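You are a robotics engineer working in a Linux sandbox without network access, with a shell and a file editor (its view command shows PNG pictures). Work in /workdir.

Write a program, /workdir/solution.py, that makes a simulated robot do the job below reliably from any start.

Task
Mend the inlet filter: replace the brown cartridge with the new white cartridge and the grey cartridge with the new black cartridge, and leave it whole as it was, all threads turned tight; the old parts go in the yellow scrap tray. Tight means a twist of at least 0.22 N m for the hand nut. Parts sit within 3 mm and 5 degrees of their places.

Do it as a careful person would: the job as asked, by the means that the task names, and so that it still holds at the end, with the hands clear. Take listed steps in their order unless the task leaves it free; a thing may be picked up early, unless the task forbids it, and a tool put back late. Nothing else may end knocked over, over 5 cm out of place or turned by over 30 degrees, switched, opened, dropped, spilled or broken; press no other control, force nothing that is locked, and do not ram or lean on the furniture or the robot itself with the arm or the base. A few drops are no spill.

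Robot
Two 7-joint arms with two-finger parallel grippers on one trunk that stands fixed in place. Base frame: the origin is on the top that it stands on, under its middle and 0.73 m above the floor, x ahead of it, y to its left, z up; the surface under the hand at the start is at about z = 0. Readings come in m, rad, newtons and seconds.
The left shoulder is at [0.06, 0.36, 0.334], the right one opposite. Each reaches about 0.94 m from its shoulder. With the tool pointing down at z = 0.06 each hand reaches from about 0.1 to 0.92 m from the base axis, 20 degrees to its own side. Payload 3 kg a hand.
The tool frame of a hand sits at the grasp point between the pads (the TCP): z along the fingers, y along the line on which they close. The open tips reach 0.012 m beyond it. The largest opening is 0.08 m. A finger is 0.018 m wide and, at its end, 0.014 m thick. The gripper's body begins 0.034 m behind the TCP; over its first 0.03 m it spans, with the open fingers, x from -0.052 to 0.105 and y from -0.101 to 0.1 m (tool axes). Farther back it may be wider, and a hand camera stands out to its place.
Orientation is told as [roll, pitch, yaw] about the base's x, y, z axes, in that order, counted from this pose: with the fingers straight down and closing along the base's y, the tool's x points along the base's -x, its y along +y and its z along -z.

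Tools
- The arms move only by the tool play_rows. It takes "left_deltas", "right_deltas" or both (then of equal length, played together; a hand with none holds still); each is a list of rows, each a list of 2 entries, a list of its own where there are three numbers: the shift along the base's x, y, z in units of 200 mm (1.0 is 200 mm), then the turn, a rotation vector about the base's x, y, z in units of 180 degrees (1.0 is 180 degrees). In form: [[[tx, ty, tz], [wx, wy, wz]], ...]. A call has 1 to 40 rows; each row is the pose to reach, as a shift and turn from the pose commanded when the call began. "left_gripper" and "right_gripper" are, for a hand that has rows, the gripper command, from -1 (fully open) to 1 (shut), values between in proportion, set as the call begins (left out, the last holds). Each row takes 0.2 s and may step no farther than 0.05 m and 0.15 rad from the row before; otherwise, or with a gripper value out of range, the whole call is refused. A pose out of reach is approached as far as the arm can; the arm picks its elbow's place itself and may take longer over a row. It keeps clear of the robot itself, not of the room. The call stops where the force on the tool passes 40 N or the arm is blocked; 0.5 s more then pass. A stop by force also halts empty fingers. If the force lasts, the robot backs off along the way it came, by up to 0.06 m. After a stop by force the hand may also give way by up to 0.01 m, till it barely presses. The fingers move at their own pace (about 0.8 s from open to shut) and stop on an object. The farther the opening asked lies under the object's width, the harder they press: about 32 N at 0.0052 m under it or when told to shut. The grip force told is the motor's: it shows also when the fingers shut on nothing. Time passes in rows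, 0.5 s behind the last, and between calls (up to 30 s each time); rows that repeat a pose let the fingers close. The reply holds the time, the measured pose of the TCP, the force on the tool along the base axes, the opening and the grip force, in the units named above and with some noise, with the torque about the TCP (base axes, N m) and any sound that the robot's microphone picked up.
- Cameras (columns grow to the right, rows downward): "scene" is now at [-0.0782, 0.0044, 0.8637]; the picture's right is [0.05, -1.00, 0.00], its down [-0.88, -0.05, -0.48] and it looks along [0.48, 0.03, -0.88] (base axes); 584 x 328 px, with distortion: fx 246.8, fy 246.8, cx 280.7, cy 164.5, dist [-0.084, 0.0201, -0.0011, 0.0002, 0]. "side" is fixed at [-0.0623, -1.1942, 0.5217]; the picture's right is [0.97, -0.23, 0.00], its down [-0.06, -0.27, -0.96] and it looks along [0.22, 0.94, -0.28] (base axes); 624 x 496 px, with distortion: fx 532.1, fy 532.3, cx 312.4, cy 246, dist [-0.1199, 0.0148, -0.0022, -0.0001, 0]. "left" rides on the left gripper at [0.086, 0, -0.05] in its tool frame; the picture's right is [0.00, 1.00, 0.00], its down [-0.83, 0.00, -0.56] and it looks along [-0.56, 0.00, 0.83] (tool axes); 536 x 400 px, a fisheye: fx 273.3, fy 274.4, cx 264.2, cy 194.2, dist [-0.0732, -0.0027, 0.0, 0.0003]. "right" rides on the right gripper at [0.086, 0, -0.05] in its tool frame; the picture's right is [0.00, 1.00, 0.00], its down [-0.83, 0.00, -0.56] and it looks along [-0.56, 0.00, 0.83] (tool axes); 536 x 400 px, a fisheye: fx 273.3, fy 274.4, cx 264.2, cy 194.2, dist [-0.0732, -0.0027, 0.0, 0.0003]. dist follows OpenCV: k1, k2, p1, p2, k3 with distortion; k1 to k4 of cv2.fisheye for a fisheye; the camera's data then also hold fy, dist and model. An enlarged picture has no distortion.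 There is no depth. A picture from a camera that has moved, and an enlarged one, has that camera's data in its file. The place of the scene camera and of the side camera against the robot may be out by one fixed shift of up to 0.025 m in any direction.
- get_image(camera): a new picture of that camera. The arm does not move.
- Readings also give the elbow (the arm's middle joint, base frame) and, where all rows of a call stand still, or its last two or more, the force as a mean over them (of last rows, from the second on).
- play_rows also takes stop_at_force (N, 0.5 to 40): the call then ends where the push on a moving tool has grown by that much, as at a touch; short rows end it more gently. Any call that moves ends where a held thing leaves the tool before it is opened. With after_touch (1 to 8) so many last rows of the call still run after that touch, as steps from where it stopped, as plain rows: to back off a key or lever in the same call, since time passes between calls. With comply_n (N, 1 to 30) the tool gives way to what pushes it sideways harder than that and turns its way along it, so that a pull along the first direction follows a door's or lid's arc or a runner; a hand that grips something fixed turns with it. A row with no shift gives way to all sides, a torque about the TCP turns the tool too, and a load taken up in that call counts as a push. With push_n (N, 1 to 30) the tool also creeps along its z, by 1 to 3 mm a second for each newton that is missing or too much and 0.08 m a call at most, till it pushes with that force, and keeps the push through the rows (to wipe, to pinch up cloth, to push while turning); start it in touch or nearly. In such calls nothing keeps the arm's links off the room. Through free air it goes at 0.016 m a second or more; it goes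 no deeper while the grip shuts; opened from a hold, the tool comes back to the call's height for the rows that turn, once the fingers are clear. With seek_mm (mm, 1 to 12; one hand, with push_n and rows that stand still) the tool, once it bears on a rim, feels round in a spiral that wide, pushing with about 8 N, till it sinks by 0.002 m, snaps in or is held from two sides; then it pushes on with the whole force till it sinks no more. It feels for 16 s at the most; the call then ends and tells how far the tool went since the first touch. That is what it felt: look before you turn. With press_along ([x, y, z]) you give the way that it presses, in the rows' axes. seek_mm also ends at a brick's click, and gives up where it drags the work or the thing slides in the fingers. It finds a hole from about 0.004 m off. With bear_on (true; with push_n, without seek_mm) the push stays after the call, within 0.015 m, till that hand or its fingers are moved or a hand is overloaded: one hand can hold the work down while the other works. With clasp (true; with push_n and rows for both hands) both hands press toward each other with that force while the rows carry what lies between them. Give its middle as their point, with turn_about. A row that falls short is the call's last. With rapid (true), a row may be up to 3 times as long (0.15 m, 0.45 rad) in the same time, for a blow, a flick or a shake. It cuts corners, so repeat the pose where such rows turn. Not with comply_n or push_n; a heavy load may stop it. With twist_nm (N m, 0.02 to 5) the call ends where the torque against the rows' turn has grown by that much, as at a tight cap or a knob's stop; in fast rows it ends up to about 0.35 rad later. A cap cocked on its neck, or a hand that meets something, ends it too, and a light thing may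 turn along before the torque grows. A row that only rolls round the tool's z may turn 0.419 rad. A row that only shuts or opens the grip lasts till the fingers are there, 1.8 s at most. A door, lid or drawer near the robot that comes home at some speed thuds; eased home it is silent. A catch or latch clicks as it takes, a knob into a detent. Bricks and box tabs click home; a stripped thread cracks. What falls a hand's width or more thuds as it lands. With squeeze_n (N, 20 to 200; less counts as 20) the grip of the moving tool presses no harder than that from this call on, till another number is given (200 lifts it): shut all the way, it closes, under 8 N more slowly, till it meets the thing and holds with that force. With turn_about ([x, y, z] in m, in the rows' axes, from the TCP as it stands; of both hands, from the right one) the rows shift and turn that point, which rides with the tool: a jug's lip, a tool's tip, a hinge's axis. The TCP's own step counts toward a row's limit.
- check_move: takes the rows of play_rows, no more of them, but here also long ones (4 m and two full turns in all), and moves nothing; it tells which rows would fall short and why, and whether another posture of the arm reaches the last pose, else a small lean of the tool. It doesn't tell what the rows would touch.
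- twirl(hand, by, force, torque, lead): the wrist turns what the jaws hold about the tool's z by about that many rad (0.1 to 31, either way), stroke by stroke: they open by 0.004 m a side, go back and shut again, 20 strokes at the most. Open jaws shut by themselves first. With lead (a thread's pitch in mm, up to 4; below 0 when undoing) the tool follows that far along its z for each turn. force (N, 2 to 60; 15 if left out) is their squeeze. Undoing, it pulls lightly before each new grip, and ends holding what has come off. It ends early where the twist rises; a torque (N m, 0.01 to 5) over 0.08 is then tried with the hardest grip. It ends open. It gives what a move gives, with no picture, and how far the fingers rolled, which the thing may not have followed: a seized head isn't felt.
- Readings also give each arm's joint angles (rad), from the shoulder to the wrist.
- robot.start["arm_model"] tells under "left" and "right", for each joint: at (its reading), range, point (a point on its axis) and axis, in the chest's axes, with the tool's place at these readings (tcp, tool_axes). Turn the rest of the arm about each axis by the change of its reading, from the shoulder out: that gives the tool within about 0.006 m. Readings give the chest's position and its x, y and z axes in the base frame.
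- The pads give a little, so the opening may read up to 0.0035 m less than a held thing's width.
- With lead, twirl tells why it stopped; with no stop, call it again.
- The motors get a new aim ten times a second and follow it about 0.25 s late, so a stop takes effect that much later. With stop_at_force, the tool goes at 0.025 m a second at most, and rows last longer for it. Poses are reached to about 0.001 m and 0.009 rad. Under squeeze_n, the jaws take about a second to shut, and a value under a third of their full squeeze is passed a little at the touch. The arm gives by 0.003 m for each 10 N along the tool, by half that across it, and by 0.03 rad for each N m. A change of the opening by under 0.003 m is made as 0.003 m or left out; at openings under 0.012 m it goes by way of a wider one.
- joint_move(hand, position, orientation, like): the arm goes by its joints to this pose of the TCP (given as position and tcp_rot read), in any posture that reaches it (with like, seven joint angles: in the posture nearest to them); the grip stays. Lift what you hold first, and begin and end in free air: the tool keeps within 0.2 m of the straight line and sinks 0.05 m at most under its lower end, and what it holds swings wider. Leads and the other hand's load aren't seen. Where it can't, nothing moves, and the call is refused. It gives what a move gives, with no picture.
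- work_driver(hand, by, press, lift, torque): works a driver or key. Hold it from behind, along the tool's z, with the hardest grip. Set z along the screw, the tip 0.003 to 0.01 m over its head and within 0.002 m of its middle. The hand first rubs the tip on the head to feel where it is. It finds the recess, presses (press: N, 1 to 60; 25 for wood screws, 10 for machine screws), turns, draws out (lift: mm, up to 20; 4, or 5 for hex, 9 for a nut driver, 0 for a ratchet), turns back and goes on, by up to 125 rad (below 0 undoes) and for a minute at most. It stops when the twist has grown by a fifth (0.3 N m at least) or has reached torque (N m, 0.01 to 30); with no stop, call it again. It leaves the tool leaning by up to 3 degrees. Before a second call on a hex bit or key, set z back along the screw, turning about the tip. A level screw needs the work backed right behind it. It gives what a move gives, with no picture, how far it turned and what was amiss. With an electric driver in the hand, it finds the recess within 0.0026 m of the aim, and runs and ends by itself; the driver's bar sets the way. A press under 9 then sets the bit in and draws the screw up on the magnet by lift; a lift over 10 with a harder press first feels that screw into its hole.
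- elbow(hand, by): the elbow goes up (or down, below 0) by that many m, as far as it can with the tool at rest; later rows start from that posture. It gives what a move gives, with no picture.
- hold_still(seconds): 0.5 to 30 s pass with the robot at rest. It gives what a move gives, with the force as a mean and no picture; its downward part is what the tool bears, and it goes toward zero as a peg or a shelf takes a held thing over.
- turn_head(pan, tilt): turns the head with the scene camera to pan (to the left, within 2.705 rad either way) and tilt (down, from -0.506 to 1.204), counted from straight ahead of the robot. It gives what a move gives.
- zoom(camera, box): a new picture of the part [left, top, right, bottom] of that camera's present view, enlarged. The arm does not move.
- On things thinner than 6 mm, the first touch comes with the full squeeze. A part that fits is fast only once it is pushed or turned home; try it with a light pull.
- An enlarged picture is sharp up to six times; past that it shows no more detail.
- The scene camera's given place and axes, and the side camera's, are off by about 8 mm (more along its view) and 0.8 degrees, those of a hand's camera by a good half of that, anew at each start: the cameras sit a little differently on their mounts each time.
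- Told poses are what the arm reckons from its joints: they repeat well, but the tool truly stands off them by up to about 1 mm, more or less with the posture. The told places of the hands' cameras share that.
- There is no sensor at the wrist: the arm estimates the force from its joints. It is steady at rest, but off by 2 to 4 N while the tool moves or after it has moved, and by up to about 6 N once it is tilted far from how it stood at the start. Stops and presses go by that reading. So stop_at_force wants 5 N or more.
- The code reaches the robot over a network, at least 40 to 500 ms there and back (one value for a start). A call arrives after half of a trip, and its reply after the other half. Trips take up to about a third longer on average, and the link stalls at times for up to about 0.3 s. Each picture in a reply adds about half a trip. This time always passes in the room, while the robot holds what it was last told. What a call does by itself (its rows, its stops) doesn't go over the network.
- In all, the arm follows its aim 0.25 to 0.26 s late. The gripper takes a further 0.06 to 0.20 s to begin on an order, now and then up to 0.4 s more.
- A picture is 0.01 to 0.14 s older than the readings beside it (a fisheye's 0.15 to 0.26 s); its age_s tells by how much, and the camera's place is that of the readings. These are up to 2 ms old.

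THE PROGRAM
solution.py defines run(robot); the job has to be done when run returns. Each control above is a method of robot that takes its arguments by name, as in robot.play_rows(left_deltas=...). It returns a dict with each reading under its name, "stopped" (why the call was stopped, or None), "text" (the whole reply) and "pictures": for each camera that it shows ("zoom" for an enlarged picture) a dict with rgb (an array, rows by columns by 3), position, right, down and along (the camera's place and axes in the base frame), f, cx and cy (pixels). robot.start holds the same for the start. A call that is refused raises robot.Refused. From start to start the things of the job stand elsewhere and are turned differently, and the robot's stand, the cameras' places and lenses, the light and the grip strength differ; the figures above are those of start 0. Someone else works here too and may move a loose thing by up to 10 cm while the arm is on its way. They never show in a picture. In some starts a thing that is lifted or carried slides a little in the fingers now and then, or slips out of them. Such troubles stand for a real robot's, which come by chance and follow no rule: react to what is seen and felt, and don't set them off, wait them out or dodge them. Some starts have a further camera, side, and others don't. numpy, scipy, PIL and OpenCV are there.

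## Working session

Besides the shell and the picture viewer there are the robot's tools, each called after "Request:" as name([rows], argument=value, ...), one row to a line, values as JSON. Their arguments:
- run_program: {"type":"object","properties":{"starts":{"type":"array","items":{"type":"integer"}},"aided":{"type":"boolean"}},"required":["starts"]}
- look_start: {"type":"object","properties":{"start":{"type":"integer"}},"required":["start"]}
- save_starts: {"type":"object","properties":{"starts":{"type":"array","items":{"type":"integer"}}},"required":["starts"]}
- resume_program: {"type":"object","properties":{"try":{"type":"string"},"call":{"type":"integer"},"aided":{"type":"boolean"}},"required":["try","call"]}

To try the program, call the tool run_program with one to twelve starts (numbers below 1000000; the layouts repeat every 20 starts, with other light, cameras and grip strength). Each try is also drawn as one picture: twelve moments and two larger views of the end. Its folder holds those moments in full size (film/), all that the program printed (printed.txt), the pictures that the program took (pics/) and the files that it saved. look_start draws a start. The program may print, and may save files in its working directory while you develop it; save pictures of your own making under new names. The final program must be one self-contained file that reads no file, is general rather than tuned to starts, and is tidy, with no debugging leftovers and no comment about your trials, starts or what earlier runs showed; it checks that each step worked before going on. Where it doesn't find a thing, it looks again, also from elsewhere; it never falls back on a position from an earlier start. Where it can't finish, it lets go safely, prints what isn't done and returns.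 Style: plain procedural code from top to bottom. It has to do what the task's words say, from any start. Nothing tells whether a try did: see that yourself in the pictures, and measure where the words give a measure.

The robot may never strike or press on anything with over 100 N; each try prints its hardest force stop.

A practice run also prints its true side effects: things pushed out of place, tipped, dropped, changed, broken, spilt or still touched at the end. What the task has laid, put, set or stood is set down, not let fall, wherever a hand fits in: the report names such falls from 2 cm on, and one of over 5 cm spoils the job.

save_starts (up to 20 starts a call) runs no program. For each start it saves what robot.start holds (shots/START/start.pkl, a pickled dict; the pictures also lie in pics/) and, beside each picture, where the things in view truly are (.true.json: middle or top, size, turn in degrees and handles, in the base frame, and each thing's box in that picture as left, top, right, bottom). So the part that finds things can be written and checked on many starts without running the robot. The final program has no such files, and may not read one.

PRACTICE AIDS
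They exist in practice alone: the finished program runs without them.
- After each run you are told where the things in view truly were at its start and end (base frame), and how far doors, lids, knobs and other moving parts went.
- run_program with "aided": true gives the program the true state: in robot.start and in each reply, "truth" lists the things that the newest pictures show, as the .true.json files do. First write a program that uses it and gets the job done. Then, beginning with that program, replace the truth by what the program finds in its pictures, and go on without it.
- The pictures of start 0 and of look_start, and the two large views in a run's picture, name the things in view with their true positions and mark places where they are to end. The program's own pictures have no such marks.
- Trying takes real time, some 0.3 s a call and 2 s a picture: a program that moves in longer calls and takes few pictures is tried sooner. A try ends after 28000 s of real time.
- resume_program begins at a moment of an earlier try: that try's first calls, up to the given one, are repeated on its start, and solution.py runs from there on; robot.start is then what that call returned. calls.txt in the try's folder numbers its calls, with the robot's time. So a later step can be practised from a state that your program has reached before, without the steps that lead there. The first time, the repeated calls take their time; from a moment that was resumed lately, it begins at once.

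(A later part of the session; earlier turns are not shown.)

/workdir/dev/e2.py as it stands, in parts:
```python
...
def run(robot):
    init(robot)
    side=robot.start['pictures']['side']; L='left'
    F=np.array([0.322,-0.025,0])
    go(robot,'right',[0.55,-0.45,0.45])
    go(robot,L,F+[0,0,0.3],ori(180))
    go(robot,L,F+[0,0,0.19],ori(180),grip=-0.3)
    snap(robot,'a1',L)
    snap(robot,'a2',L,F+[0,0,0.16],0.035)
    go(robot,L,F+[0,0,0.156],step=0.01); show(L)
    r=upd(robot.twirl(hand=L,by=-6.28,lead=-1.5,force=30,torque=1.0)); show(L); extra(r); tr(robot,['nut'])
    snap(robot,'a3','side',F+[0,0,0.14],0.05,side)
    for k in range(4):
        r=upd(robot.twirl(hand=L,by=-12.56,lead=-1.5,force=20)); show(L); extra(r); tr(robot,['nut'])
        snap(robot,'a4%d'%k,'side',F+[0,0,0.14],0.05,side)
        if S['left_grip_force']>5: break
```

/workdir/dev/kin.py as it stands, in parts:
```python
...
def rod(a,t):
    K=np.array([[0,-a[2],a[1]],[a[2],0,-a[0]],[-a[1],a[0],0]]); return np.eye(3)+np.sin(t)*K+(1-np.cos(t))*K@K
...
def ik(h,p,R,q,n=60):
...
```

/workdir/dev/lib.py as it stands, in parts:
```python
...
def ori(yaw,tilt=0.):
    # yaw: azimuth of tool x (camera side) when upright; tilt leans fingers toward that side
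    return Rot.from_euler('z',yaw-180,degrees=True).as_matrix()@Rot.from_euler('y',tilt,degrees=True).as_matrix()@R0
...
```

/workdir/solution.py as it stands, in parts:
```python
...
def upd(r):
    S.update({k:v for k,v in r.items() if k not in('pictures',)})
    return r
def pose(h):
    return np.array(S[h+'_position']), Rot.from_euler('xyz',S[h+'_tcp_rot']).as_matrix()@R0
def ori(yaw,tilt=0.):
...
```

View /workdir/v/a.png

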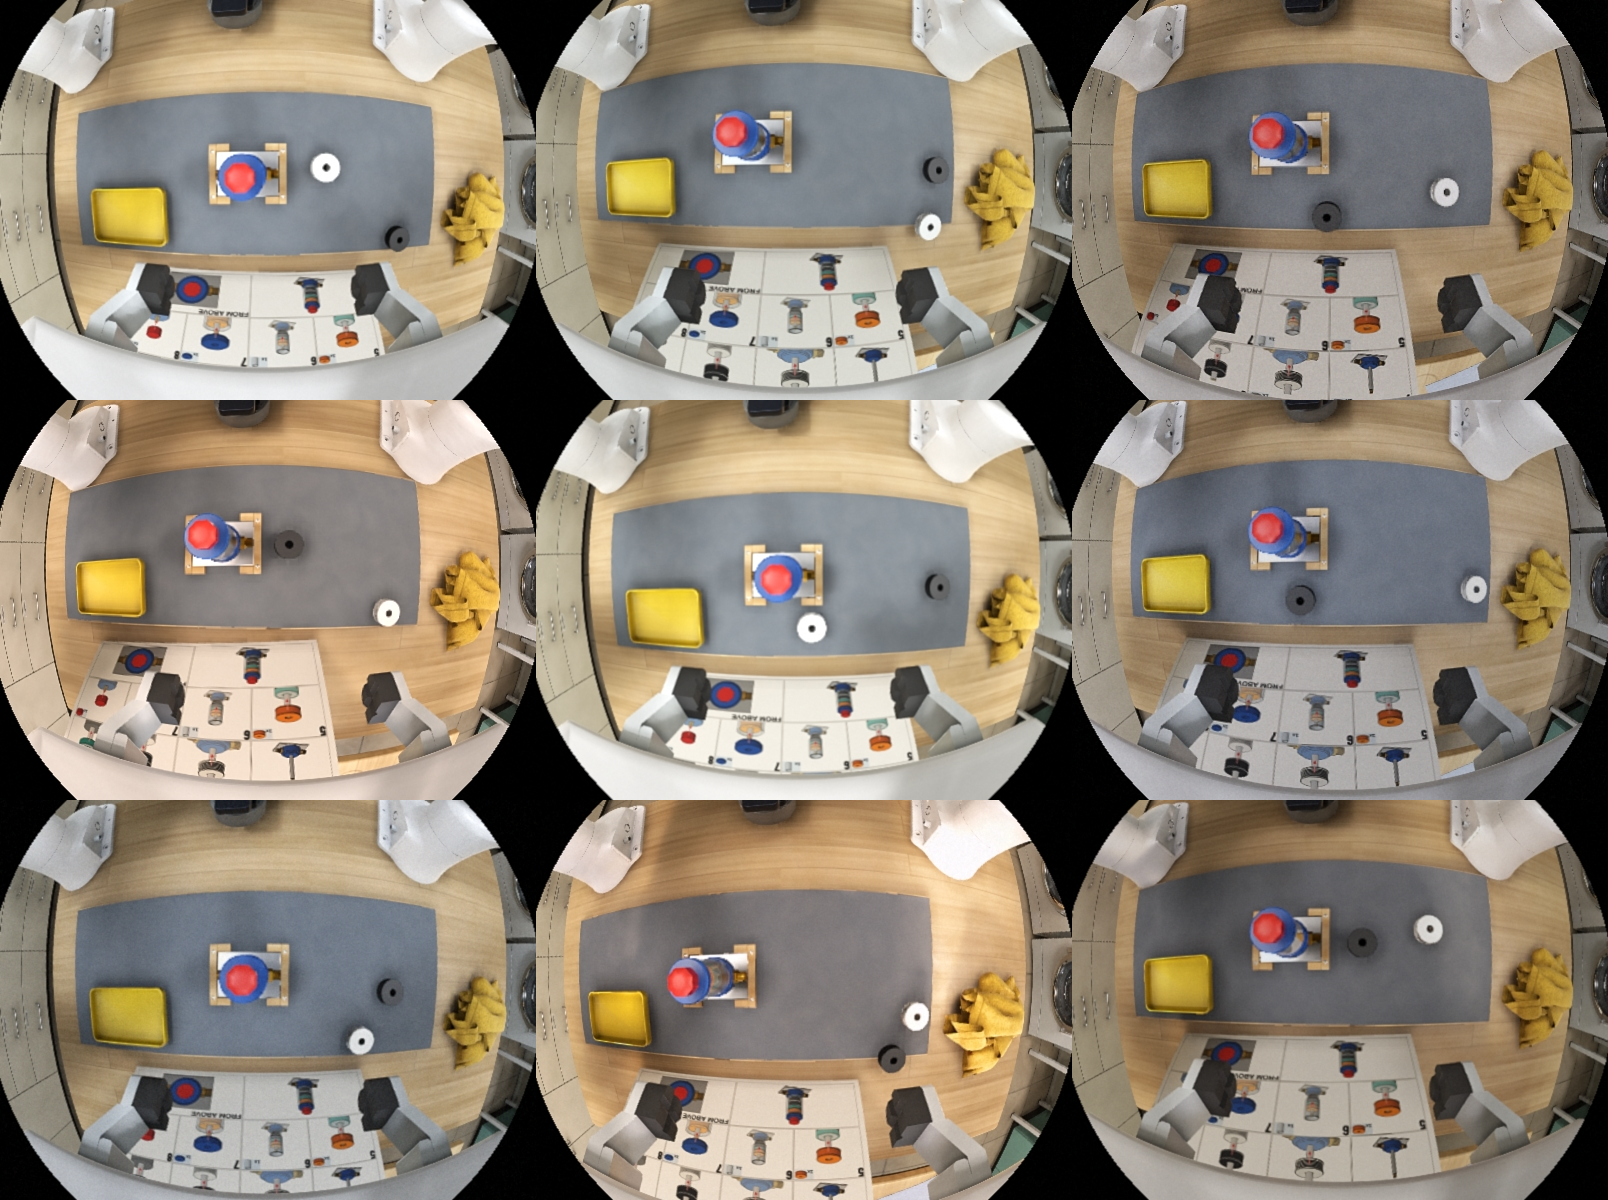

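View /workdir/v/b.png

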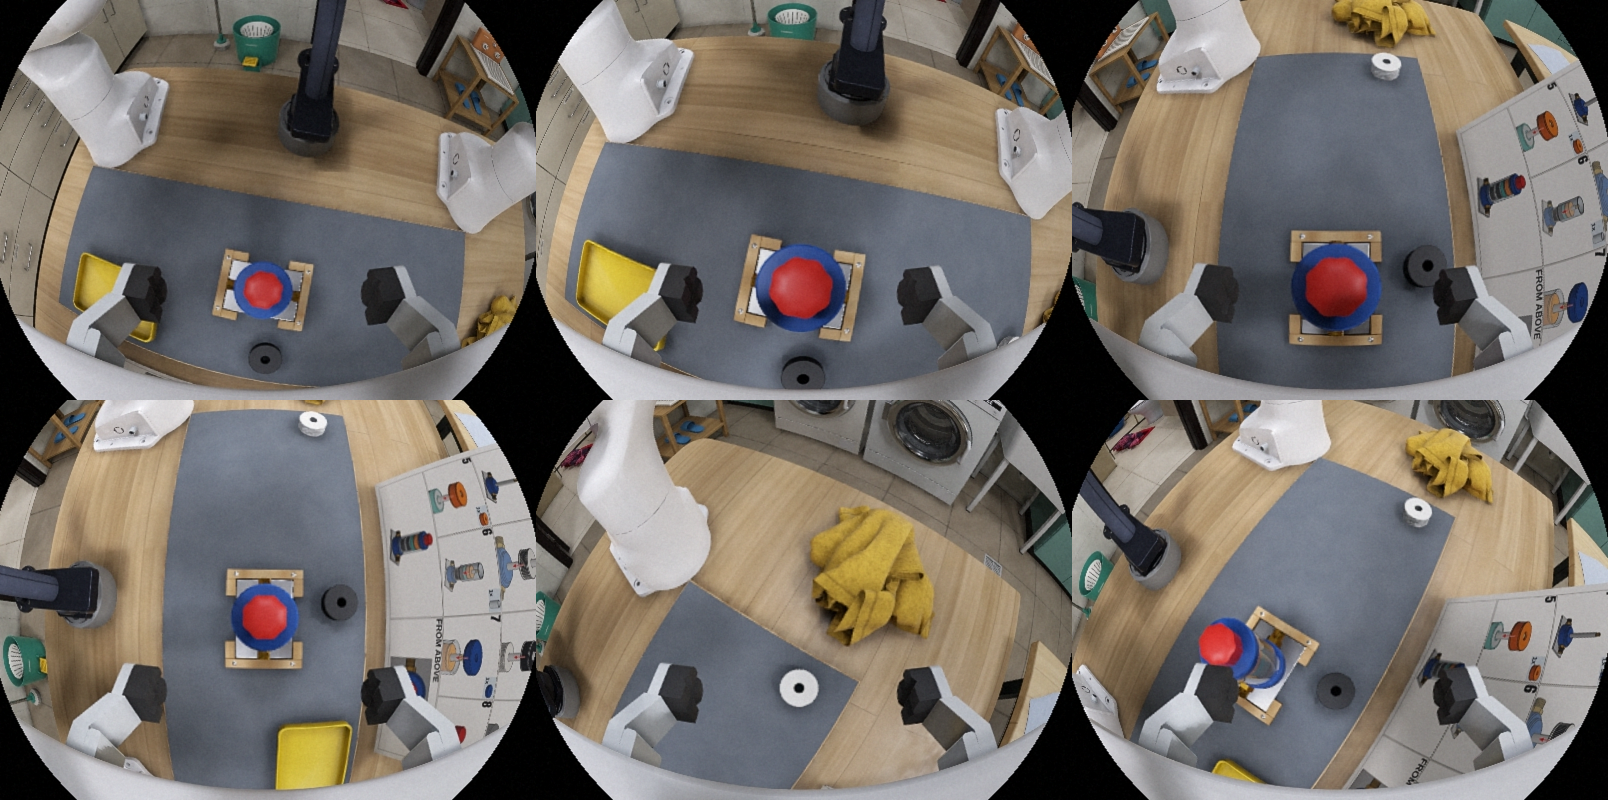

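```bash
cd /workdir; cat > dev/vis.py <<'EOF'
import numpy as np, cv2
from scipy.ndimage import gaussian_filter1d
from scipy.optimize import least_squares
from scipy.spatial.transform import Rotation

def mounted(picture, mount):
    axes = np.array([picture["right"], picture["down"], picture["along"]], float).T
    view = dict(picture)
    view["at"] = np.array(picture["position"], float) + axes @ mount[:3]
    view["axes"] = axes @ Rotation.from_rotvec(mount[3:]).as_matrix()
    return view

def to_pixels(view, points):
    local = (points - view["at"]) @ view["axes"]
    off = np.hypot(local[..., 0], local[..., 1]) + 1e-12
    if view.get("model") == "fisheye":
        angle = np.arctan2(off, local[..., 2])
        scale = angle * (1 + sum(k * angle ** (2 * i + 2) for i, k in enumerate(view["dist"]))) / off
    else:
        scale = 1 / local[..., 2]
    return (view["cx"] + view["f"] * scale * local[..., 0], view["cy"] + view.get("fy", view["f"]) * scale * local[..., 1])

def colours_at(view, points):
    u, v = to_pixels(view, points)
    return cv2.remap(view["rgb"].astype(np.float32), u.astype(np.float32), v.astype(np.float32), cv2.INTER_LINEAR)

def fit_rim(view, centre, radius, reach=0.005, grow=0.001):
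    centre = np.array(centre, float)
    angles = np.linspace(0, 2 * np.pi, 120, endpoint=False)
    spokes = np.c_[np.cos(angles), np.sin(angles), np.zeros(120)]
    terms = np.c_[spokes[:, :2], np.ones(120)]
    pixel = np.linalg.norm(centre - view["at"]) / view["f"]
    step = pixel / 3
    for reach, grow in ((reach, grow), (2 * pixel, min(grow, pixel))):
        half = int((1.5 * reach + grow) / step) + 12
        radii = radius + step * np.arange(-half, half + 1)
        strip = colours_at(view, centre + radii[None, :, None] * spokes[:, None, :])
        edge = np.linalg.norm(gaussian_filter1d(strip, 2.0, axis=1, order=1), axis=2)
        shifts = np.linspace(-reach, reach, 2 * int(reach / pixel + 1.5) + 1)
        tries = np.stack(np.meshgrid(shifts, shifts, np.linspace(-grow, grow, 2 * int(grow / pixel + 1.5) + 1)), -1).reshape(-1, 3)
        index = np.round(tries @ terms.T / step).astype(int) + half
        best = np.argmax(np.sqrt(edge)[np.arange(120), index].sum(1))
        window = index[best][:, None] + np.arange(-5, 6)
        peak = window[np.arange(120), np.take_along_axis(edge, window, 1).argmax(1)]
        low, mid, high = (edge[np.arange(120), peak + k] for k in (-1, 0, 1))
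        found = (peak - half + np.clip(0.5 * (high - low) / np.maximum(2 * mid - low - high, 1e-6), -1, 1)) * step
        change = tries[best]
        for _ in range(8):
            weight = 1 / np.sqrt(1 + ((found - terms @ change) / (0.4 * pixel)) ** 2)
            change = np.linalg.lstsq(terms * weight[:, None], found * weight, rcond=None)[0]
        good = np.abs(found - terms @ change) < 0.7 * pixel
        points = centre + (radius + found)[:, None] * spokes
        centre[:2] += change[:2]
        radius += change[2]
    return centre, radius, good.mean(), points[good]
EOF
cat > dev/t1.py <<'EOF'
import sys,pickle,json,glob,time; sys.path.insert(0,'dev')
from vis import *
np.set_printoptions(precision=2,suppress=True,linewidth=170)
for d in sorted(glob.glob('runs/007_start*')):
    T=json.load(open(d+'/T.json')); F=np.array(T['clear sleeve']['centre']); F[2]=0.141
    P=[pickle.load(open(f'{d}/c{k}.pkl','rb'))[0] for k in range(6)]
    rays=[];q=[]
    for p in P:
        v=mounted(p,np.zeros(6)); c,r,g,pts=fit_rim(v,F,0.0275,0.008,0.002)
        rays.append((pts-v['at'])@v['axes']); q.append((r*1000,g))
    def res(x,use):
        out=[]
        for k in use:
            v=mounted(P[k],x[:6]); dd=rays[k]@v['axes'].T
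            h=v['at']+dd*((F[2]-v['at'][2])/dd[:,2:])
            out.append((np.linalg.norm(h[:,:2]-x[6:8],axis=1)-x[8])/0.0003/np.sqrt(len(dd)/2))
        return np.concatenate(out+[x[:3]/0.005,x[3:6]/0.006,[(x[8]-0.0275)/0.0003]])
    for use in([0,1,2,3,4,5],[0,1,3,4]):
        x=least_squares(res,np.r_[np.zeros(6),F[:2],0.0275],args=(use,),x_scale=1e-3).x
        e=[(fit_rim(mounted(p,x[:6]),F,0.0275)[0]-F)[:2]*1000 for p in P]
        w=[]
        for n in('white','black'):
            c=np.array(T[n+' cartridge']['centre'])+[0,0,0.011]
            o=fit_rim(mounted(pickle.load(open(f'{d}/{n}.pkl','rb'))[0],x[:6]),c,0.0225); w.append(np.r_[(o[0]-c)[:2]*1000,o[1]*1000,o[2]])
        print(d[9:],x[:3]*1000,np.degrees(x[3:6]),(x[6:8]-F[:2])*1000,round(x[8]*1000,2),'sd',np.std(e,axis=0),'g',round(min(a[1] for a in q),2),*w)
EOF
python3 dev/t1.py
```

```text
start1 [ 0.85  2.49 -9.45] [0.2  0.03 0.13] [0.57 0.28] 27.3 sd [0.09 0.08] g 0.82 [ 0.54  0.62 22.5   1.  ] [ 0.55  0.7  22.94  0.95]
start1 [ 1.01  2.5  -9.23] [ 0.18 -0.06  0.02] [0.61 0.25] 27.3 sd [0.14 0.08] g 0.82 [ 0.48  0.51 22.49  1.  ] [ 0.48  0.59 22.93  0.95]
start13 [ 0.07 -2.44 -2.44] [-0.23 -0.12 -0.27] [0.22 0.52] 27.42 sd [0.19 0.11] g 0.87 [-0.08 -0.29 22.71  1.  ] [-0.48  0.08 23.01  0.98]
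start13 [ 0.05 -2.58 -2.25] [-0.27  0.01 -0.  ] [0.21 0.53] 27.42 sd [0.28 0.12] g 0.87 [ 0.04 -0.23 22.7   1.  ] [-0.36  0.13 22.99  0.97]
start16 [ 5.68 -1.25  9.29] [0.25 0.47 0.17] [-0.7  -0.12] 27.19 sd [0.33 0.47] g 0.46 [ 0.    0.27 22.82  1.  ] [-0.47  0.16 22.84  1.  ]
start16 [ 7.5  -2.    8.92] [ 0.13 -0.13  0.05] [-0.43 -0.62] 27.67 sd [0.31 0.34] g 0.46 [-0.84 -0.37 22.87  1.  ] [-1.32 -0.48 22.89  1.  ]
start17 [1.14 7.15 1.65] [-0.18  0.17 -0.03] [-1.02  0.04] 27.22 sd [0.16 0.12] g 0.79 [-1.52  0.83 22.36  1.  ] [-2.09  0.98 22.76  1.  ]
start17 [ 1.27  6.99 -0.41] [-0.01  0.11 -0.04] [-1.09 -0.09] 27.51 sd [0.15 0.39] g 0.79 [-1.85  1.1  22.5   1.  ] [-2.43  1.25 22.91  1.  ]
start18 [1.69 5.13 1.39] [-0.05 -0.19 -0.26] [1.58 0.44] 27.31 sd [0.15 0.07] g 0.78 [ 1.79  0.25 22.62  1.  ] [ 1.63  0.15 22.86  0.93]
start18 [1.48 4.97 0.43] [ 0.02 -0.02  0.01] [1.49 0.43] 27.48 sd [0.25 0.18] g 0.78 [ 1.84  0.52 22.69  1.  ] [ 1.68  0.42 22.93  0.93]
start2 [-0.43  2.29 -0.04] [-0.02  0.08 -0.26] [0.15 0.02] 27.43 sd [0.09 0.08] g 0.88 [ 0.49  0.15 22.5   1.  ] [ 0.25 -0.07 22.93  0.96]
start2 [-0.46  2.2  -0.24] [-0.01  0.18 -0.06] [0.12 0.01] 27.49 sd [0.17 0.1 ] g 0.88 [ 0.54  0.24 22.52  1.  ] [ 0.3   0.03 22.94  0.97]
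start3 [-1.16  0.26  4.12] [ 0.13 -0.03  0.03] [ 0.31 -0.29] 27.49 sd [0.06 0.11] g 0.88 [ 0.07 -0.1  22.52  1.  ] [ 0.12 -0.47 22.91  0.88]
start3 [-1.01  0.08  3.92] [ 0.11 -0.07  0.03] [ 0.34 -0.34] 27.55 sd [0.06 0.12] g 0.88 [-0.   -0.16 22.54  1.  ] [ 0.05 -0.52 22.93  0.88]
start5 [-4.27 -1.12 -6.84] [-0.04 -0.15 -0.19] [-0.14 -0.73] 27.35 sd [0.13 0.17] g 0.88 [-0.07 -0.42 22.5   1.  ] [ 0.02  0.23 22.41  0.86]
start5 [-4.58 -1.28 -6.6 ] [-0.08  0.01 -0.01] [-0.14 -0.66] 27.36 sd [0.23 0.15] g 0.88 [ 0.12 -0.33 22.49  1.  ] [ 0.23  0.34 22.38  0.85]
start6 [-0.55  0.65 -8.1 ] [0.04 0.33 0.02] [0.22 0.27] 27.41 sd [0.07 0.11] g 0.84 [ 0.84  0.53 22.66  1.  ] [-0.11 -0.18 23.06  0.96]
start6 [-0.44  0.76 -7.34] [-0.01  0.25 -0.1 ] [0.27 0.27] 27.34 sd [0.12 0.17] g 0.84 [ 0.86  0.37 22.61  1.  ] [-0.1  -0.34 23.01  0.96]
start9 [-0.12  3.21  3.01] [-0.24  0.14 -0.4 ] [ 0.   -0.02] 27.35 sd [0.16 0.13] g 0.83 [-0.49  0.23 22.57  1.  ] [-0.64  0.08 22.85  0.99]
start9 [-0.2   3.09  2.  ] [-0.16  0.29 -0.11] [-0.11 -0.05] 27.52 sd [0.3  0.22] g 0.83 [-0.49  0.54 22.65  1.  ] [-0.65  0.36 22.92  0.98]
```

```bash
cd /workdir; cat > dev/t2.py <<'EOF'
import sys,pickle,json,glob,time; sys.path.insert(0,'dev')
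from vis import *
np.set_printoptions(precision=2,suppress=True,linewidth=170)
def ring(v,c,r0,r1):
    a=np.linspace(0,6.28,40); r=np.linspace(r0,r1,6)
    return colours_at(v,np.array(c)+r[:,None,None]*np.c_[np.cos(a),np.sin(a),0*a]).reshape(-1,3)
def feat(c,m):
    l=np.log((c+4)/(m+4)); return np.array([l.mean(-1),l[...,0]-l[...,1],l[...,2]-l[...,1]]).T
for d in sorted(glob.glob('runs/007_start*')):
    T=json.load(open(d+'/T.json')); F=np.array(T['clear sleeve']['centre'])*[1,1,0]
    v=mounted(pickle.load(open(f'{d}/s0.pkl','rb'))[0],np.zeros(6))
    m=np.median(ring(v,F+[0,0,0.012],0.09,0.13),0)
    o=[]
    for c,r0,r1 in((np.array(T['white cartridge']['centre'])+[0,0,0.011],0.011,0.017),(np.array(T['black cartridge']['centre'])+[0,0,0.011],0.011,0.017),(F+[0,0,0.164],0,0.01),(F+[0,0,0.142],0.022,0.025),(F+[0.07,-0.22,0.016],0,0.03),(F+[-0.19,0.1,0],0,0.03),(F+[0.2,0.0,0.035],0,0.01)):
        o.append(np.median(feat(ring(v,c,r0,r1),m),0))
    print(d[9:].ljust(7),m.round(),*o)
print('white black nut lid tray wood paper')
F=np.array([0.322,-0.025,0])
for n,z in(('lid',.142),('orange',.123),('grey',.09),('brown',.068)):
    v=mounted(pickle.load(open(f'runs/006_start0/{n}0.pkl','rb'))[0],np.zeros(6)); m=np.median(ring(v,F+[0,0.15,0.012],0,0.07),0)
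    print(n,m,np.percentile(feat(ring(v,F+[0,0,z],0.011,0.018),m),[10,50,90],axis=0).T.tolist().__repr__()[:0],np.percentile(feat(ring(v,F+[0,0,z],0.011,0.018),m),[10,50,90],axis=0).T.ravel())
im=cv2.imread('runs/006_start0/rod.png')[:,:,::-1].astype(float)
print('teal side',feat(im[335:345,190:215].mean((0,1)),im[400:420,100:130].mean((0,1))))
EOF
python3 dev/t2.py
cat > dev/t3.py <<'EOF'
import sys; sys.path.insert(0,'dev')
from kin import *
for lean in(50,0):
  for z in(0.03,0.2):
    print('lean',lean,'z',z,' columns: heading off the way to the shoulder, -150..150 by 30')
    for rho in(0.16,0.2,0.25,0.3,0.4,0.5,0.6,0.65,0.7,0.75,0.8):
        p=np.array([0.06+rho*0.707,0.36-rho*0.707,z]); row=[]
        for al in range(-150,151,30):
            q=[0.5,0.3,0.3,2.3,0,1.0,0]
            for f in(0,0.5,1): q,e,m=ik('left',p,ori(135+al*f,lean),q,25)
            row.append('%4.2f'%m if e<2e-3 else '  - ')
        print('  ',rho,*row)
EOF
python3 dev/t3.py
```

```text
start1  [135. 143. 152.] [ 0.57  0.05 -0.06] [-0.53  0.04 -0.05] [-0.01  0.9  -0.11] [-0.09 -0.27  0.42] [ 0.05  0.18 -1.1 ] [ 0.3   0.17 -0.3 ] [ 0.44  0.07 -0.1 ]
start13 [112. 122. 135.] [ 0.58  0.07 -0.1 ] [-0.29  0.05 -0.05] [-0.02  1.01 -0.1 ] [-0.1  -0.31  0.43] [ 0.01  0.21 -1.13] [ 0.36  0.19 -0.31] [ 0.41  0.08 -0.12]
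start16 [123. 115. 115.] [ 0.75 -0.05 -0.  ] [-0.4   0.01 -0.05] [ 0.05  0.9  -0.1 ] [0.07 0.01 0.05] [ 0.03  0.16 -1.42] [ 0.33  0.14 -0.33] [ 0.55  0.02 -0.09]
start17 [126. 125. 130.] [ 0.59 -0.01 -0.04] [-0.3   0.02 -0.02] [ 0.08  0.85 -0.1 ] [-0.08  0.1   0.01] [ 0.1   0.19 -1.27] [ 0.42  0.17 -0.3 ] [ 0.59  0.05 -0.09]
start18 [90. 89. 92.] [ 0.84  0.   -0.05] [-0.43  0.02 -0.05] [ 0.26  0.82 -0.11] [ 0.11 -0.09  0.25] [ 0.34  0.15 -1.01] [ 0.35  0.18 -0.35] [ 0.64  0.04 -0.1 ]
start2  [122. 130. 137.] [ 0.62  0.05 -0.06] [-0.24  0.04 -0.04] [ 0.1   0.79 -0.09] [ 0.02 -0.11  0.28] [ 0.21  0.15 -0.97] [ 0.27  0.18 -0.32] [ 0.46  0.07 -0.09]
start3  [101. 104. 110.] [ 0.68  0.03 -0.05] [-0.45  0.04 -0.04] [ 0.16  0.78 -0.09] [ 0.13 -0.14  0.3 ] [ 0.25  0.14 -1.  ] [ 0.34  0.18 -0.32] [ 0.49  0.06 -0.09]
start5  [122. 117. 115.] [ 0.74 -0.05 -0.02] [-0.42  0.04 -0.03] [ 0.21  0.71 -0.09] [-0.06 -0.    0.27] [ 0.33  0.12 -0.91] [ 0.28  0.18 -0.34] [ 0.61  0.04 -0.08]
start6  [145. 152. 158.] [ 0.51  0.05 -0.04] [-0.39  0.04 -0.04] [-0.01  0.79 -0.1 ] [-0.04 -0.27  0.39] [ 0.05  0.17 -1.04] [ 0.28  0.16 -0.28] [ 0.4   0.07 -0.09]
start9  [106. 112. 125.] [ 0.58  0.06 -0.1 ] [-0.4   0.04 -0.03] [ 0.14  0.81 -0.1 ] [-0.13 -0.    0.18] [ 0.27  0.15 -0.96] [ 0.29  0.18 -0.33] [ 0.41  0.08 -0.11]
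white black nut lid tray wood paper
lid [104.7  104.07 107.99]  [-0.72 -0.51 -0.28 -0.61 -0.52 -0.46  0.57  0.61  0.66]
orange [ 97.63  96.66 101.22]  [-0.63 -0.14 -0.04  0.6   0.63  0.73 -1.35 -1.17 -1.1 ]
grey [92.91 90.22 86.24]  [-0.06  0.14  0.24  0.01  0.02  0.03 -0.06 -0.04 -0.03]
brown [100.96  98.37  93.87]  [-0.57 -0.33 -0.24  0.5   0.52  0.56 -0.68 -0.55 -0.5 ]
teal side [-0.92 -1.08 -0.11]
lean 50 z 0.03  columns: heading off the way to the shoulder, -150..150 by 30
   0.16   -    -  0.05 0.14 0.20 0.21 0.18 0.12 0.03   -    - 
   0.2   -  0.00 0.13 0.24 0.31 0.33 0.29 0.21 0.11 0.01   - 
   0.25   -  0.10 0.24 0.36 0.46 0.49 0.44 0.34 0.22 0.11 0.00
   0.3 0.09 0.21 0.35 0.50 0.61 0.65 0.60 0.48 0.34 0.22 0.12
   0.4 0.35 0.45 0.61 0.80 0.95 1.01 0.94 0.78 0.59 0.46 0.38
   0.5 0.51 0.72 0.91 0.99 0.89 0.85 0.89 1.00 0.89 0.72 0.49
   0.6 0.63 1.03 0.93 0.76 0.57 0.45 0.57 0.76 0.92 1.01 0.62
   0.65 0.74 0.95   -  0.59   -    -    -  0.58   -  0.92 0.74
   0.7   -  0.78 0.66   -    -    -    -    -  0.65 0.77   - 
   0.75 0.62 0.68 0.46   -    -    -    -    -  0.46 0.67 0.57
   0.8 0.58 0.53   -    -    -    -    -    -    -  0.53 0.59
lean 50 z 0.2  columns: heading off the way to the shoulder, -150..150 by 30
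   0.16   -    -    -  0.02 0.14 0.18 0.15 0.04   -    -    - 
   0.2   -    -    -  0.13 0.25 0.30 0.26 0.14   -    -    - 
   0.25   -    -  0.06 0.26 0.41 0.46 0.41 0.28 0.08   -    - 
   0.3   -    -  0.19 0.41 0.57 0.62 0.57 0.42 0.21   -    - 
   0.4 0.21 0.27 0.49 0.73 0.92 0.98 0.91 0.73 0.49 0.27 0.19
   0.5 0.50 0.57 0.81 1.10 1.19 1.14 1.20 1.08 0.80 0.57 0.50
   0.6 0.80 0.89 1.17 1.05 0.84 0.72 0.85 1.07 1.15 0.88 0.81
   0.65 0.97 1.06 1.14 0.87   -    -    -  0.87 1.14 1.03 0.89
   0.7   -  1.19 0.98 0.17   -    -    -  0.16 0.97 0.94   - 
   0.75   -  1.03 0.79   -    -    -    -    -  0.78 0.78 0.73
   0.8 0.84 0.88   -    -    -    -    -    -    -  0.69 0.56
lean 0 z 0.03  columns: heading off the way to the shoulder, -150..150 by 30
   0.16   -    -    -    -    -    -    -    -    -    -    - 
   0.2   -    -    -    -    -    -    -    -    -    -    - 
   0.25 0.14 0.09 0.03   -    -    -    -  0.01 0.09 0.17 0.23
   0.3 0.20 0.19 0.19 0.18 0.16 0.12 0.07 0.07 0.14 0.18 0.20
   0.4 0.44 0.43 0.42 0.40 0.38 0.37 0.35 0.36 0.39 0.43 0.31
   0.5 0.74 0.73 0.71 0.70 0.69 0.68 0.67 0.68 0.70 0.57 0.22
   0.6 0.92 0.97 1.00 1.03 1.05 1.04 1.04 1.04 0.81 0.50 0.13
   0.65 0.82 0.86 0.89 0.92 0.94 0.96 0.97 0.97 0.77 0.45 0.06
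   0.7 0.72 0.75 0.78 0.80 0.82 0.84 0.85 0.84 0.74 0.38   - 
   0.75 0.59 0.62 0.64 0.65 0.67 0.68 0.68 0.68 0.65 0.29   - 
   0.8 0.32 0.33 0.33 0.33 0.34 0.34 0.34 0.34 0.33 0.08   - 
lean 0 z 0.2  columns: heading off the way to the shoulder, -150..150 by 30
   0.16   -    -    -    -    -    -    -    -    -    -    - 
   0.2   -    -    -    -    -    -    -    -    -    -    - 
   0.25   -    -    -    -    -    -    -    -    -    -    - 
   0.3 0.04 0.04 0.04 0.04 0.04 0.05 0.06 0.08 0.10 0.12 0.14
   0.4 0.33 0.33 0.33 0.33 0.33 0.34 0.34 0.34 0.34 0.37 0.23
   0.5 0.66 0.66 0.66 0.66 0.66 0.66 0.66 0.66 0.49   -    - 
   0.6 1.03 1.03 1.03 1.03 1.03 1.02 1.02 1.02 0.56 0.17 0.01
   0.65 1.16 1.20 1.23 1.24 1.24 1.24 1.24 1.03 0.60 0.25 0.01
   0.7 1.00 1.04 1.07 1.09 1.11 1.12 1.13 1.04 0.63 0.27   - 
   0.75 0.84 0.87 0.90 0.91 0.93 0.94 0.95 0.95 0.62 0.24   - 
   0.8 0.56 0.56 0.56 0.57 0.57 0.57 0.57 0.57 0.56 0.11   - 
```

```bash
cd /workdir; cat > core.py <<'EOF'
"""Mend the inlet filter with the left arm.

The parts are threaded on a tall rod, so they are gripped with the tool leaning: the hand then
passes beside the rod and its camera looks straight down on the part. Only the nut is worked
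with the tool upright. A hand pose is (point, heading, lean): the heading is the way the camera
side faces and the fingers lean, in degrees from the base's x. Lengths are in metres.
"""
from types import SimpleNamespace

import cv2
import numpy as np
from scipy.ndimage import gaussian_filter1d
from scipy.optimize import least_squares, minimize
from scipy.spatial.transform import Rotation

UP = np.array([0.0, 0.0, 1.0])
TOOL_AT_REST = np.diag([-1.0, 1.0, -1.0])
SHOULDER = np.array([0.06, 0.36])
CAMERA_IN_TOOL = np.array([0.086, 0.0, -0.05])
ROBOT_POSTS = [(0.06, 0.36, 0.09, 0.6), (0.06, -0.36, 0.09, 0.6), (0.0, 0.0, 0.055, 0.9)]

BOARD_TOP = 0.012
ROD_TOP = 0.156
TRAY_SIZE, TRAY_FLOOR, TRAY_RIM = np.array([0.16, 0.10]), 0.016, 0.034
PITCH_MM = 1.5
NUT_TORQUE = 0.32
LEAN = 50

# Radius, height, height of the top face in the whole filter, depth of the grip under that face,
# and the ranges of brightness, red/green and blue/green (logarithms, against the board's grey).
NUT, LID, SLEEVE = "hand nut", "filter lid", "clear sleeve"
ORANGE, STRAINER = "orange cartridge", "strainer disc"
GREY, BROWN, BLACK, WHITE = "grey cartridge", "brown cartridge", "black cartridge", "white cartridge"
PARTS = {name: SimpleNamespace(radius=radius, height=height, seat=seat, depth=depth, colour=np.array(colour))
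         for name, radius, height, seat, depth, colour in [
    (NUT, 0.0165, 0.022, 0.164, 0.006, [(-2.0, 0.7), (0.55, 3.0), (-0.45, 0.3)]),
    (LID, 0.0275, 0.018, 0.142, -0.001, [(-1.8, 0.4), (-1.5, -0.12), (0.22, 1.5)]),
    (SLEEVE, 0.0275, 0.090, 0.130, 0.005, [(-0.6, 0.8), (-0.15, 0.3), (-0.45, 0.15)]),
    (ORANGE, 0.0225, 0.020, 0.123, 0.003, [(-1.5, 0.7), (0.33, 1.5), (-3.0, -0.72)]),
    (STRAINER, 0.0225, 0.013, 0.103, -0.002, [(-1.6, 0.6), (-3.0, -0.25), (-0.4, 0.15)]),
    (GREY, 0.0225, 0.022, 0.090, 0.003, [(-0.2, 0.36), (-0.12, 0.12), (-0.25, 0.06)]),
    (BROWN, 0.0225, 0.022, 0.068, 0.001, [(-1.5, 0.35), (0.3, 0.9), (-0.8, -0.3)]),
    (BLACK, 0.0225, 0.022, 0.090, 0.003, [(-2.0, -0.15), (-0.12, 0.17), (-0.2, 0.12)]),
    (WHITE, 0.0225, 0.022, 0.068, 0.001, [(0.33, 2.0), (-0.14, 0.13), (-0.2, 0.1)])]}
TRAY_COLOUR = np.array([(-1.5, 0.8), (-0.05, 0.36), (-4.0, -0.65)])
PAPER_COLOUR = np.array([(0.12, 2.0), (-0.12, 0.13), (-0.2, 0.1)])
BOARD_COLOUR = np.array([(-0.6, 0.3), (-0.09, 0.09), (-0.12, 0.12)])


class Slipped(Exception):
    """The step went wrong in a way that a fresh look and another try can mend."""


class Stuck(Exception):
    """The job cannot be finished."""


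# ---------------------------------------------------------------- geometry

def direction(degrees):
    return np.array([np.cos(np.radians(degrees)), np.sin(np.radians(degrees)), 0.0])


def at_height(point, z):
    return np.array([point[0], point[1], z])


def tool_axes(heading, lean):
    return Rotation.from_euler("yz", [lean, heading - 180], degrees=True).as_matrix() @ TOOL_AT_REST


def circle(centre, radius, count=24):
    return np.array([centre + radius * direction(a) for a in np.arange(count) * 360 / count])


def rectangle(centre, angle, size):
    along, across = direction(angle) * size[0] / 2, direction(angle + 90) * size[1] / 2
    return np.array([centre + along + across, centre - along + across, centre - along - across, centre + along - across])


def outline(corners, gap=0.012):
    """Points along the edges of a closed polygon."""
    corners = np.array(corners, float)
    return np.vstack([np.linspace(a, b, int(np.linalg.norm(b - a) / gap) + 1, endpoint=False)
                      for a, b in zip(corners, np.roll(corners, -1, axis=0))])


def slab(x, y, z):
    return outline([(x[0], y[0], z), (x[1], y[0], z), (x[1], y[1], z), (x[0], y[1], z)])


def finger_points(opening, side):
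    inner, outer = side * opening / 2, side * (opening / 2 + 0.014)
    return np.vstack([slab((-0.009, 0.009), (inner, outer), 0.011), slab((-0.009, 0.009), (inner, outer), -0.009),
                      slab((-0.011, 0.011), (outer, outer + side * 0.013), -0.025),
                      slab((-0.011, 0.011), (outer, outer + side * 0.013), -0.036)])


PALM = np.vstack([slab((-0.022, 0.022), (-0.102, 0.102), -0.036), slab((-0.03, 0.03), (-0.104, 0.104), -0.06),
                  slab((-0.032, 0.032), (-0.11, 0.11), -0.1)])
HAND_BODY = np.vstack(
    [PALM, slab((-0.052, -0.03), (-0.04, 0.04), -0.047), slab((-0.052, -0.03), (-0.04, 0.04), -0.087)]
    + [outline([(0.106, y, -0.07), (0.091, y, -0.049), (0.072, y, -0.062), (0.032, y, -0.085)]) for y in (-0.013, 0, 0.013)]
    + [circle(z * UP, 0.05, 16) for z in (-0.11, -0.15, -0.19, -0.23, -0.27, -0.3)])


def hand_points(pose, opening):
    local = np.vstack([HAND_BODY, finger_points(opening, 1), finger_points(opening, -1)])
    return pose[0] + local @ tool_axes(pose[1], pose[2]).T


def bearing(point):
    """The heading from a point to the arm's shoulder."""
    return np.degrees(np.arctan2(SHOULDER[1] - point[1], SHOULDER[0] - point[0])) % 360


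def within_reach(pose):
    point, heading, lean = pose
    wrist = np.linalg.norm((point - 0.21 * tool_axes(heading, lean)[:, 2])[:2] - SHOULDER)
    return 0.33 < wrist < 0.76 and -121 < heading - bearing(point) < (111 if lean > 20 else 81)


# ---------------------------------------------------------------- what is in the hand's way

def obstacles(job, without=()):
    """Everything on the bench as upright posts: x, y, radius, top."""
    posts = list(ROBOT_POSTS)
    if job.rod is not None:
        x, y = job.rod[:2]
        posts += [(x, y, 0.006, ROD_TOP), (x, y, 0.031, 0.046), (x, y, 0.075, 0.021)]
        posts += [(*(job.rod + s * 0.04 * direction(job.board.angle + 90))[:2], 0.016, 0.038) for s in (-1, 1)]
        posts += [(x, y, PARTS[name].radius, PARTS[name].seat) for name in job.stack if name not in without]
    if job.tray is not None:
        rim = outline(rectangle(job.tray.centre, job.tray.angle, TRAY_SIZE - 0.004), 0.008)
        posts += [(p[0], p[1], 0.003, TRAY_RIM) for p in rim]
    posts += [(*top[:2], PARTS[name].radius, top[2]) for name, top in job.loose.items() if name not in without]
    return np.array(posts)


def gap_to_posts(points, posts):
    aside = np.hypot(points[:, :1] - posts[:, 0], points[:, 1:2] - posts[:, 1]) - posts[:, 2]
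    above = points[:, 2:] - posts[:, 3]
    return np.where((aside > 0) & (above > 0), np.hypot(aside, above), np.maximum(aside, above)).min()


def gap_to_leaflet(job, points):
    """The leaflet leans back from a line behind the board."""
    if job.board is None:
        return np.ones(len(points))
    ahead = (points - job.board.centre) @ direction(job.board.angle)
    aside = (points - job.board.centre) @ direction(job.board.angle + 90)
    foot, right, left = job.leaflet
    return np.max([0.9 * (foot + 0.47 * points[..., 2] - ahead), right - aside, aside - left, points[..., 2] - 0.275], axis=0)


def clearance(job, points, posts):
    return min(gap_to_posts(points, posts), gap_to_leaflet(job, points).min())


def column_points(pose, opening):
    """The hand at a pose and on its way straight down to it."""
    points = hand_points(pose, opening)
    return np.vstack([points, points + 0.02 * UP])


def past_the_ends(job, points):
    """Whether the hand would reach low over the bench beside the board, where other things lie."""
    aside = np.abs((points - job.board.centre) @ direction(job.board.angle + 90))
    return bool(np.any((aside > job.board.size[1] / 2 + 0.015) & (points[:, 2] < 0.085)))


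def ranked_poses(job, point, leans, opening, posts, enough=0.016):
    """Poses at a point that leave the hand room, as (merit, pose), the best first."""
    found = []
    for lean in leans:
        for heading in range(-20, 300, 10):
            pose = (point, heading, lean)
            if not within_reach(pose):
                continue
            points = column_points(pose, opening)
            gap = clearance(job, points, posts)
            if gap > 0.004:
                merit = min(gap, enough) - 0.008 * past_the_ends(job, points) - 2e-5 * abs(heading - bearing(point))
                found.append((merit - 1e-4 * abs(lean - leans[0]), pose))
    return sorted(found, key=lambda entry: -entry[0])


# ---------------------------------------------------------------- moving

def measured(job, hand="left"):
    axes = Rotation.from_euler("xyz", job.now[hand + "_tcp_rot"]).as_matrix() @ TOOL_AT_REST
    return np.array(job.now[hand + "_position"]), axes


def rows_from(start, targets):
    return [[((point - start[0]) / 0.2).tolist(), (Rotation.from_matrix(axes @ start[1].T).as_rotvec() / np.pi).tolist()]
            for point, axes in targets]


def between(start, end, shares):
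    return [tuple(a + (b - a) * share for a, b in zip(start, end)) for share in shares]


def eased(start, end):
    """Poses from start to end that begin and end gently."""
    turn = np.radians(abs(end[1] - start[1]) + abs(end[2] - start[2]))
    count = int(1.6 * max(np.linalg.norm(end[0] - start[0]) / 0.04, turn / 0.13)) + 2
    return between(start, end, (1 - np.cos(np.pi * np.arange(1, count + 1) / count)) / 2)


def take_reading(job, reply):
    job.now = reply
    job.aim = measured(job)
    job.pose = (job.aim[0], job.pose[1], job.pose[2])


def play(job, poses, **options):
    """Take the left hand through the poses. Gives the reason if it was stopped on the way."""
    for first in range(0, len(poses), 40):
        part = poses[first:first + 40]
        targets = [(pose[0], tool_axes(pose[1], pose[2])) for pose in part]
        job.now = job.robot.play_rows(left_deltas=rows_from(job.aim, targets), **options)
        point, axes = measured(job)
        if job.now["stopped"] or "push_n" in options or np.linalg.norm(point - targets[-1][0]) > 0.004:
            misses = [np.linalg.norm(p - point) + 0.1 * np.linalg.norm(a - axes) for p, a in targets]
            job.pose = part[int(np.argmin(misses))]
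            take_reading(job, job.now)
            if job.held and ("left the tool" in job.now["text"] or not still_held(job)):
                raise Slipped("it left the fingers")
            return job.now["stopped"] or (None if "push_n" in options else "the arm fell short")
        # The pose that the arm was told is followed here and kept true to the readings.
        drift = Rotation.from_matrix(axes @ targets[-1][1].T).as_rotvec()
        job.aim = (targets[-1][0] + 0.15 * (point - targets[-1][0]), Rotation.from_rotvec(0.15 * drift).as_matrix() @ targets[-1][1])
        job.pose = part[-1]
    if job.held and not still_held(job):
        raise Slipped("it left the fingers")
    return None


def move(job, *goals):
    poses, start = [], job.pose
    for goal in goals:
        poses += eased(start, goal)
        start = goal
    stopped = play(job, poses + poses[-1:])
    if stopped:
        raise Slipped(stopped)


def shifted(pose, shift):
    return (pose[0] + shift, pose[1], pose[2])


def raised_to(pose, z):
    return (at_height(pose[0], z), pose[1], pose[2])


def feel_to(job, z, force=8.0):
    """Move straight up or down to a height, slowly at the end; stops at a touch. Gives the way left."""
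    start, goal = job.pose, raised_to(job.pose, z)
    length = max(abs(z - start[0][2]), 1e-4)
    slow = min(length, 0.006)
    way = np.r_[np.linspace(0, length - slow, int((length - slow) / 0.005) + 2)[1:], np.linspace(length - slow, length, 5)[1:]]
    if play(job, between(start, goal, way / length), stop_at_force=force):
        return abs(job.pose[0][2] - z)
    return 0.0


def carried_points(job, pose):
    points = hand_points(pose, job.opening)
    if job.held is None:
        return points
    part = PARTS[job.held]
    foot = circle((job.depth - part.height) * UP, part.radius, 12)
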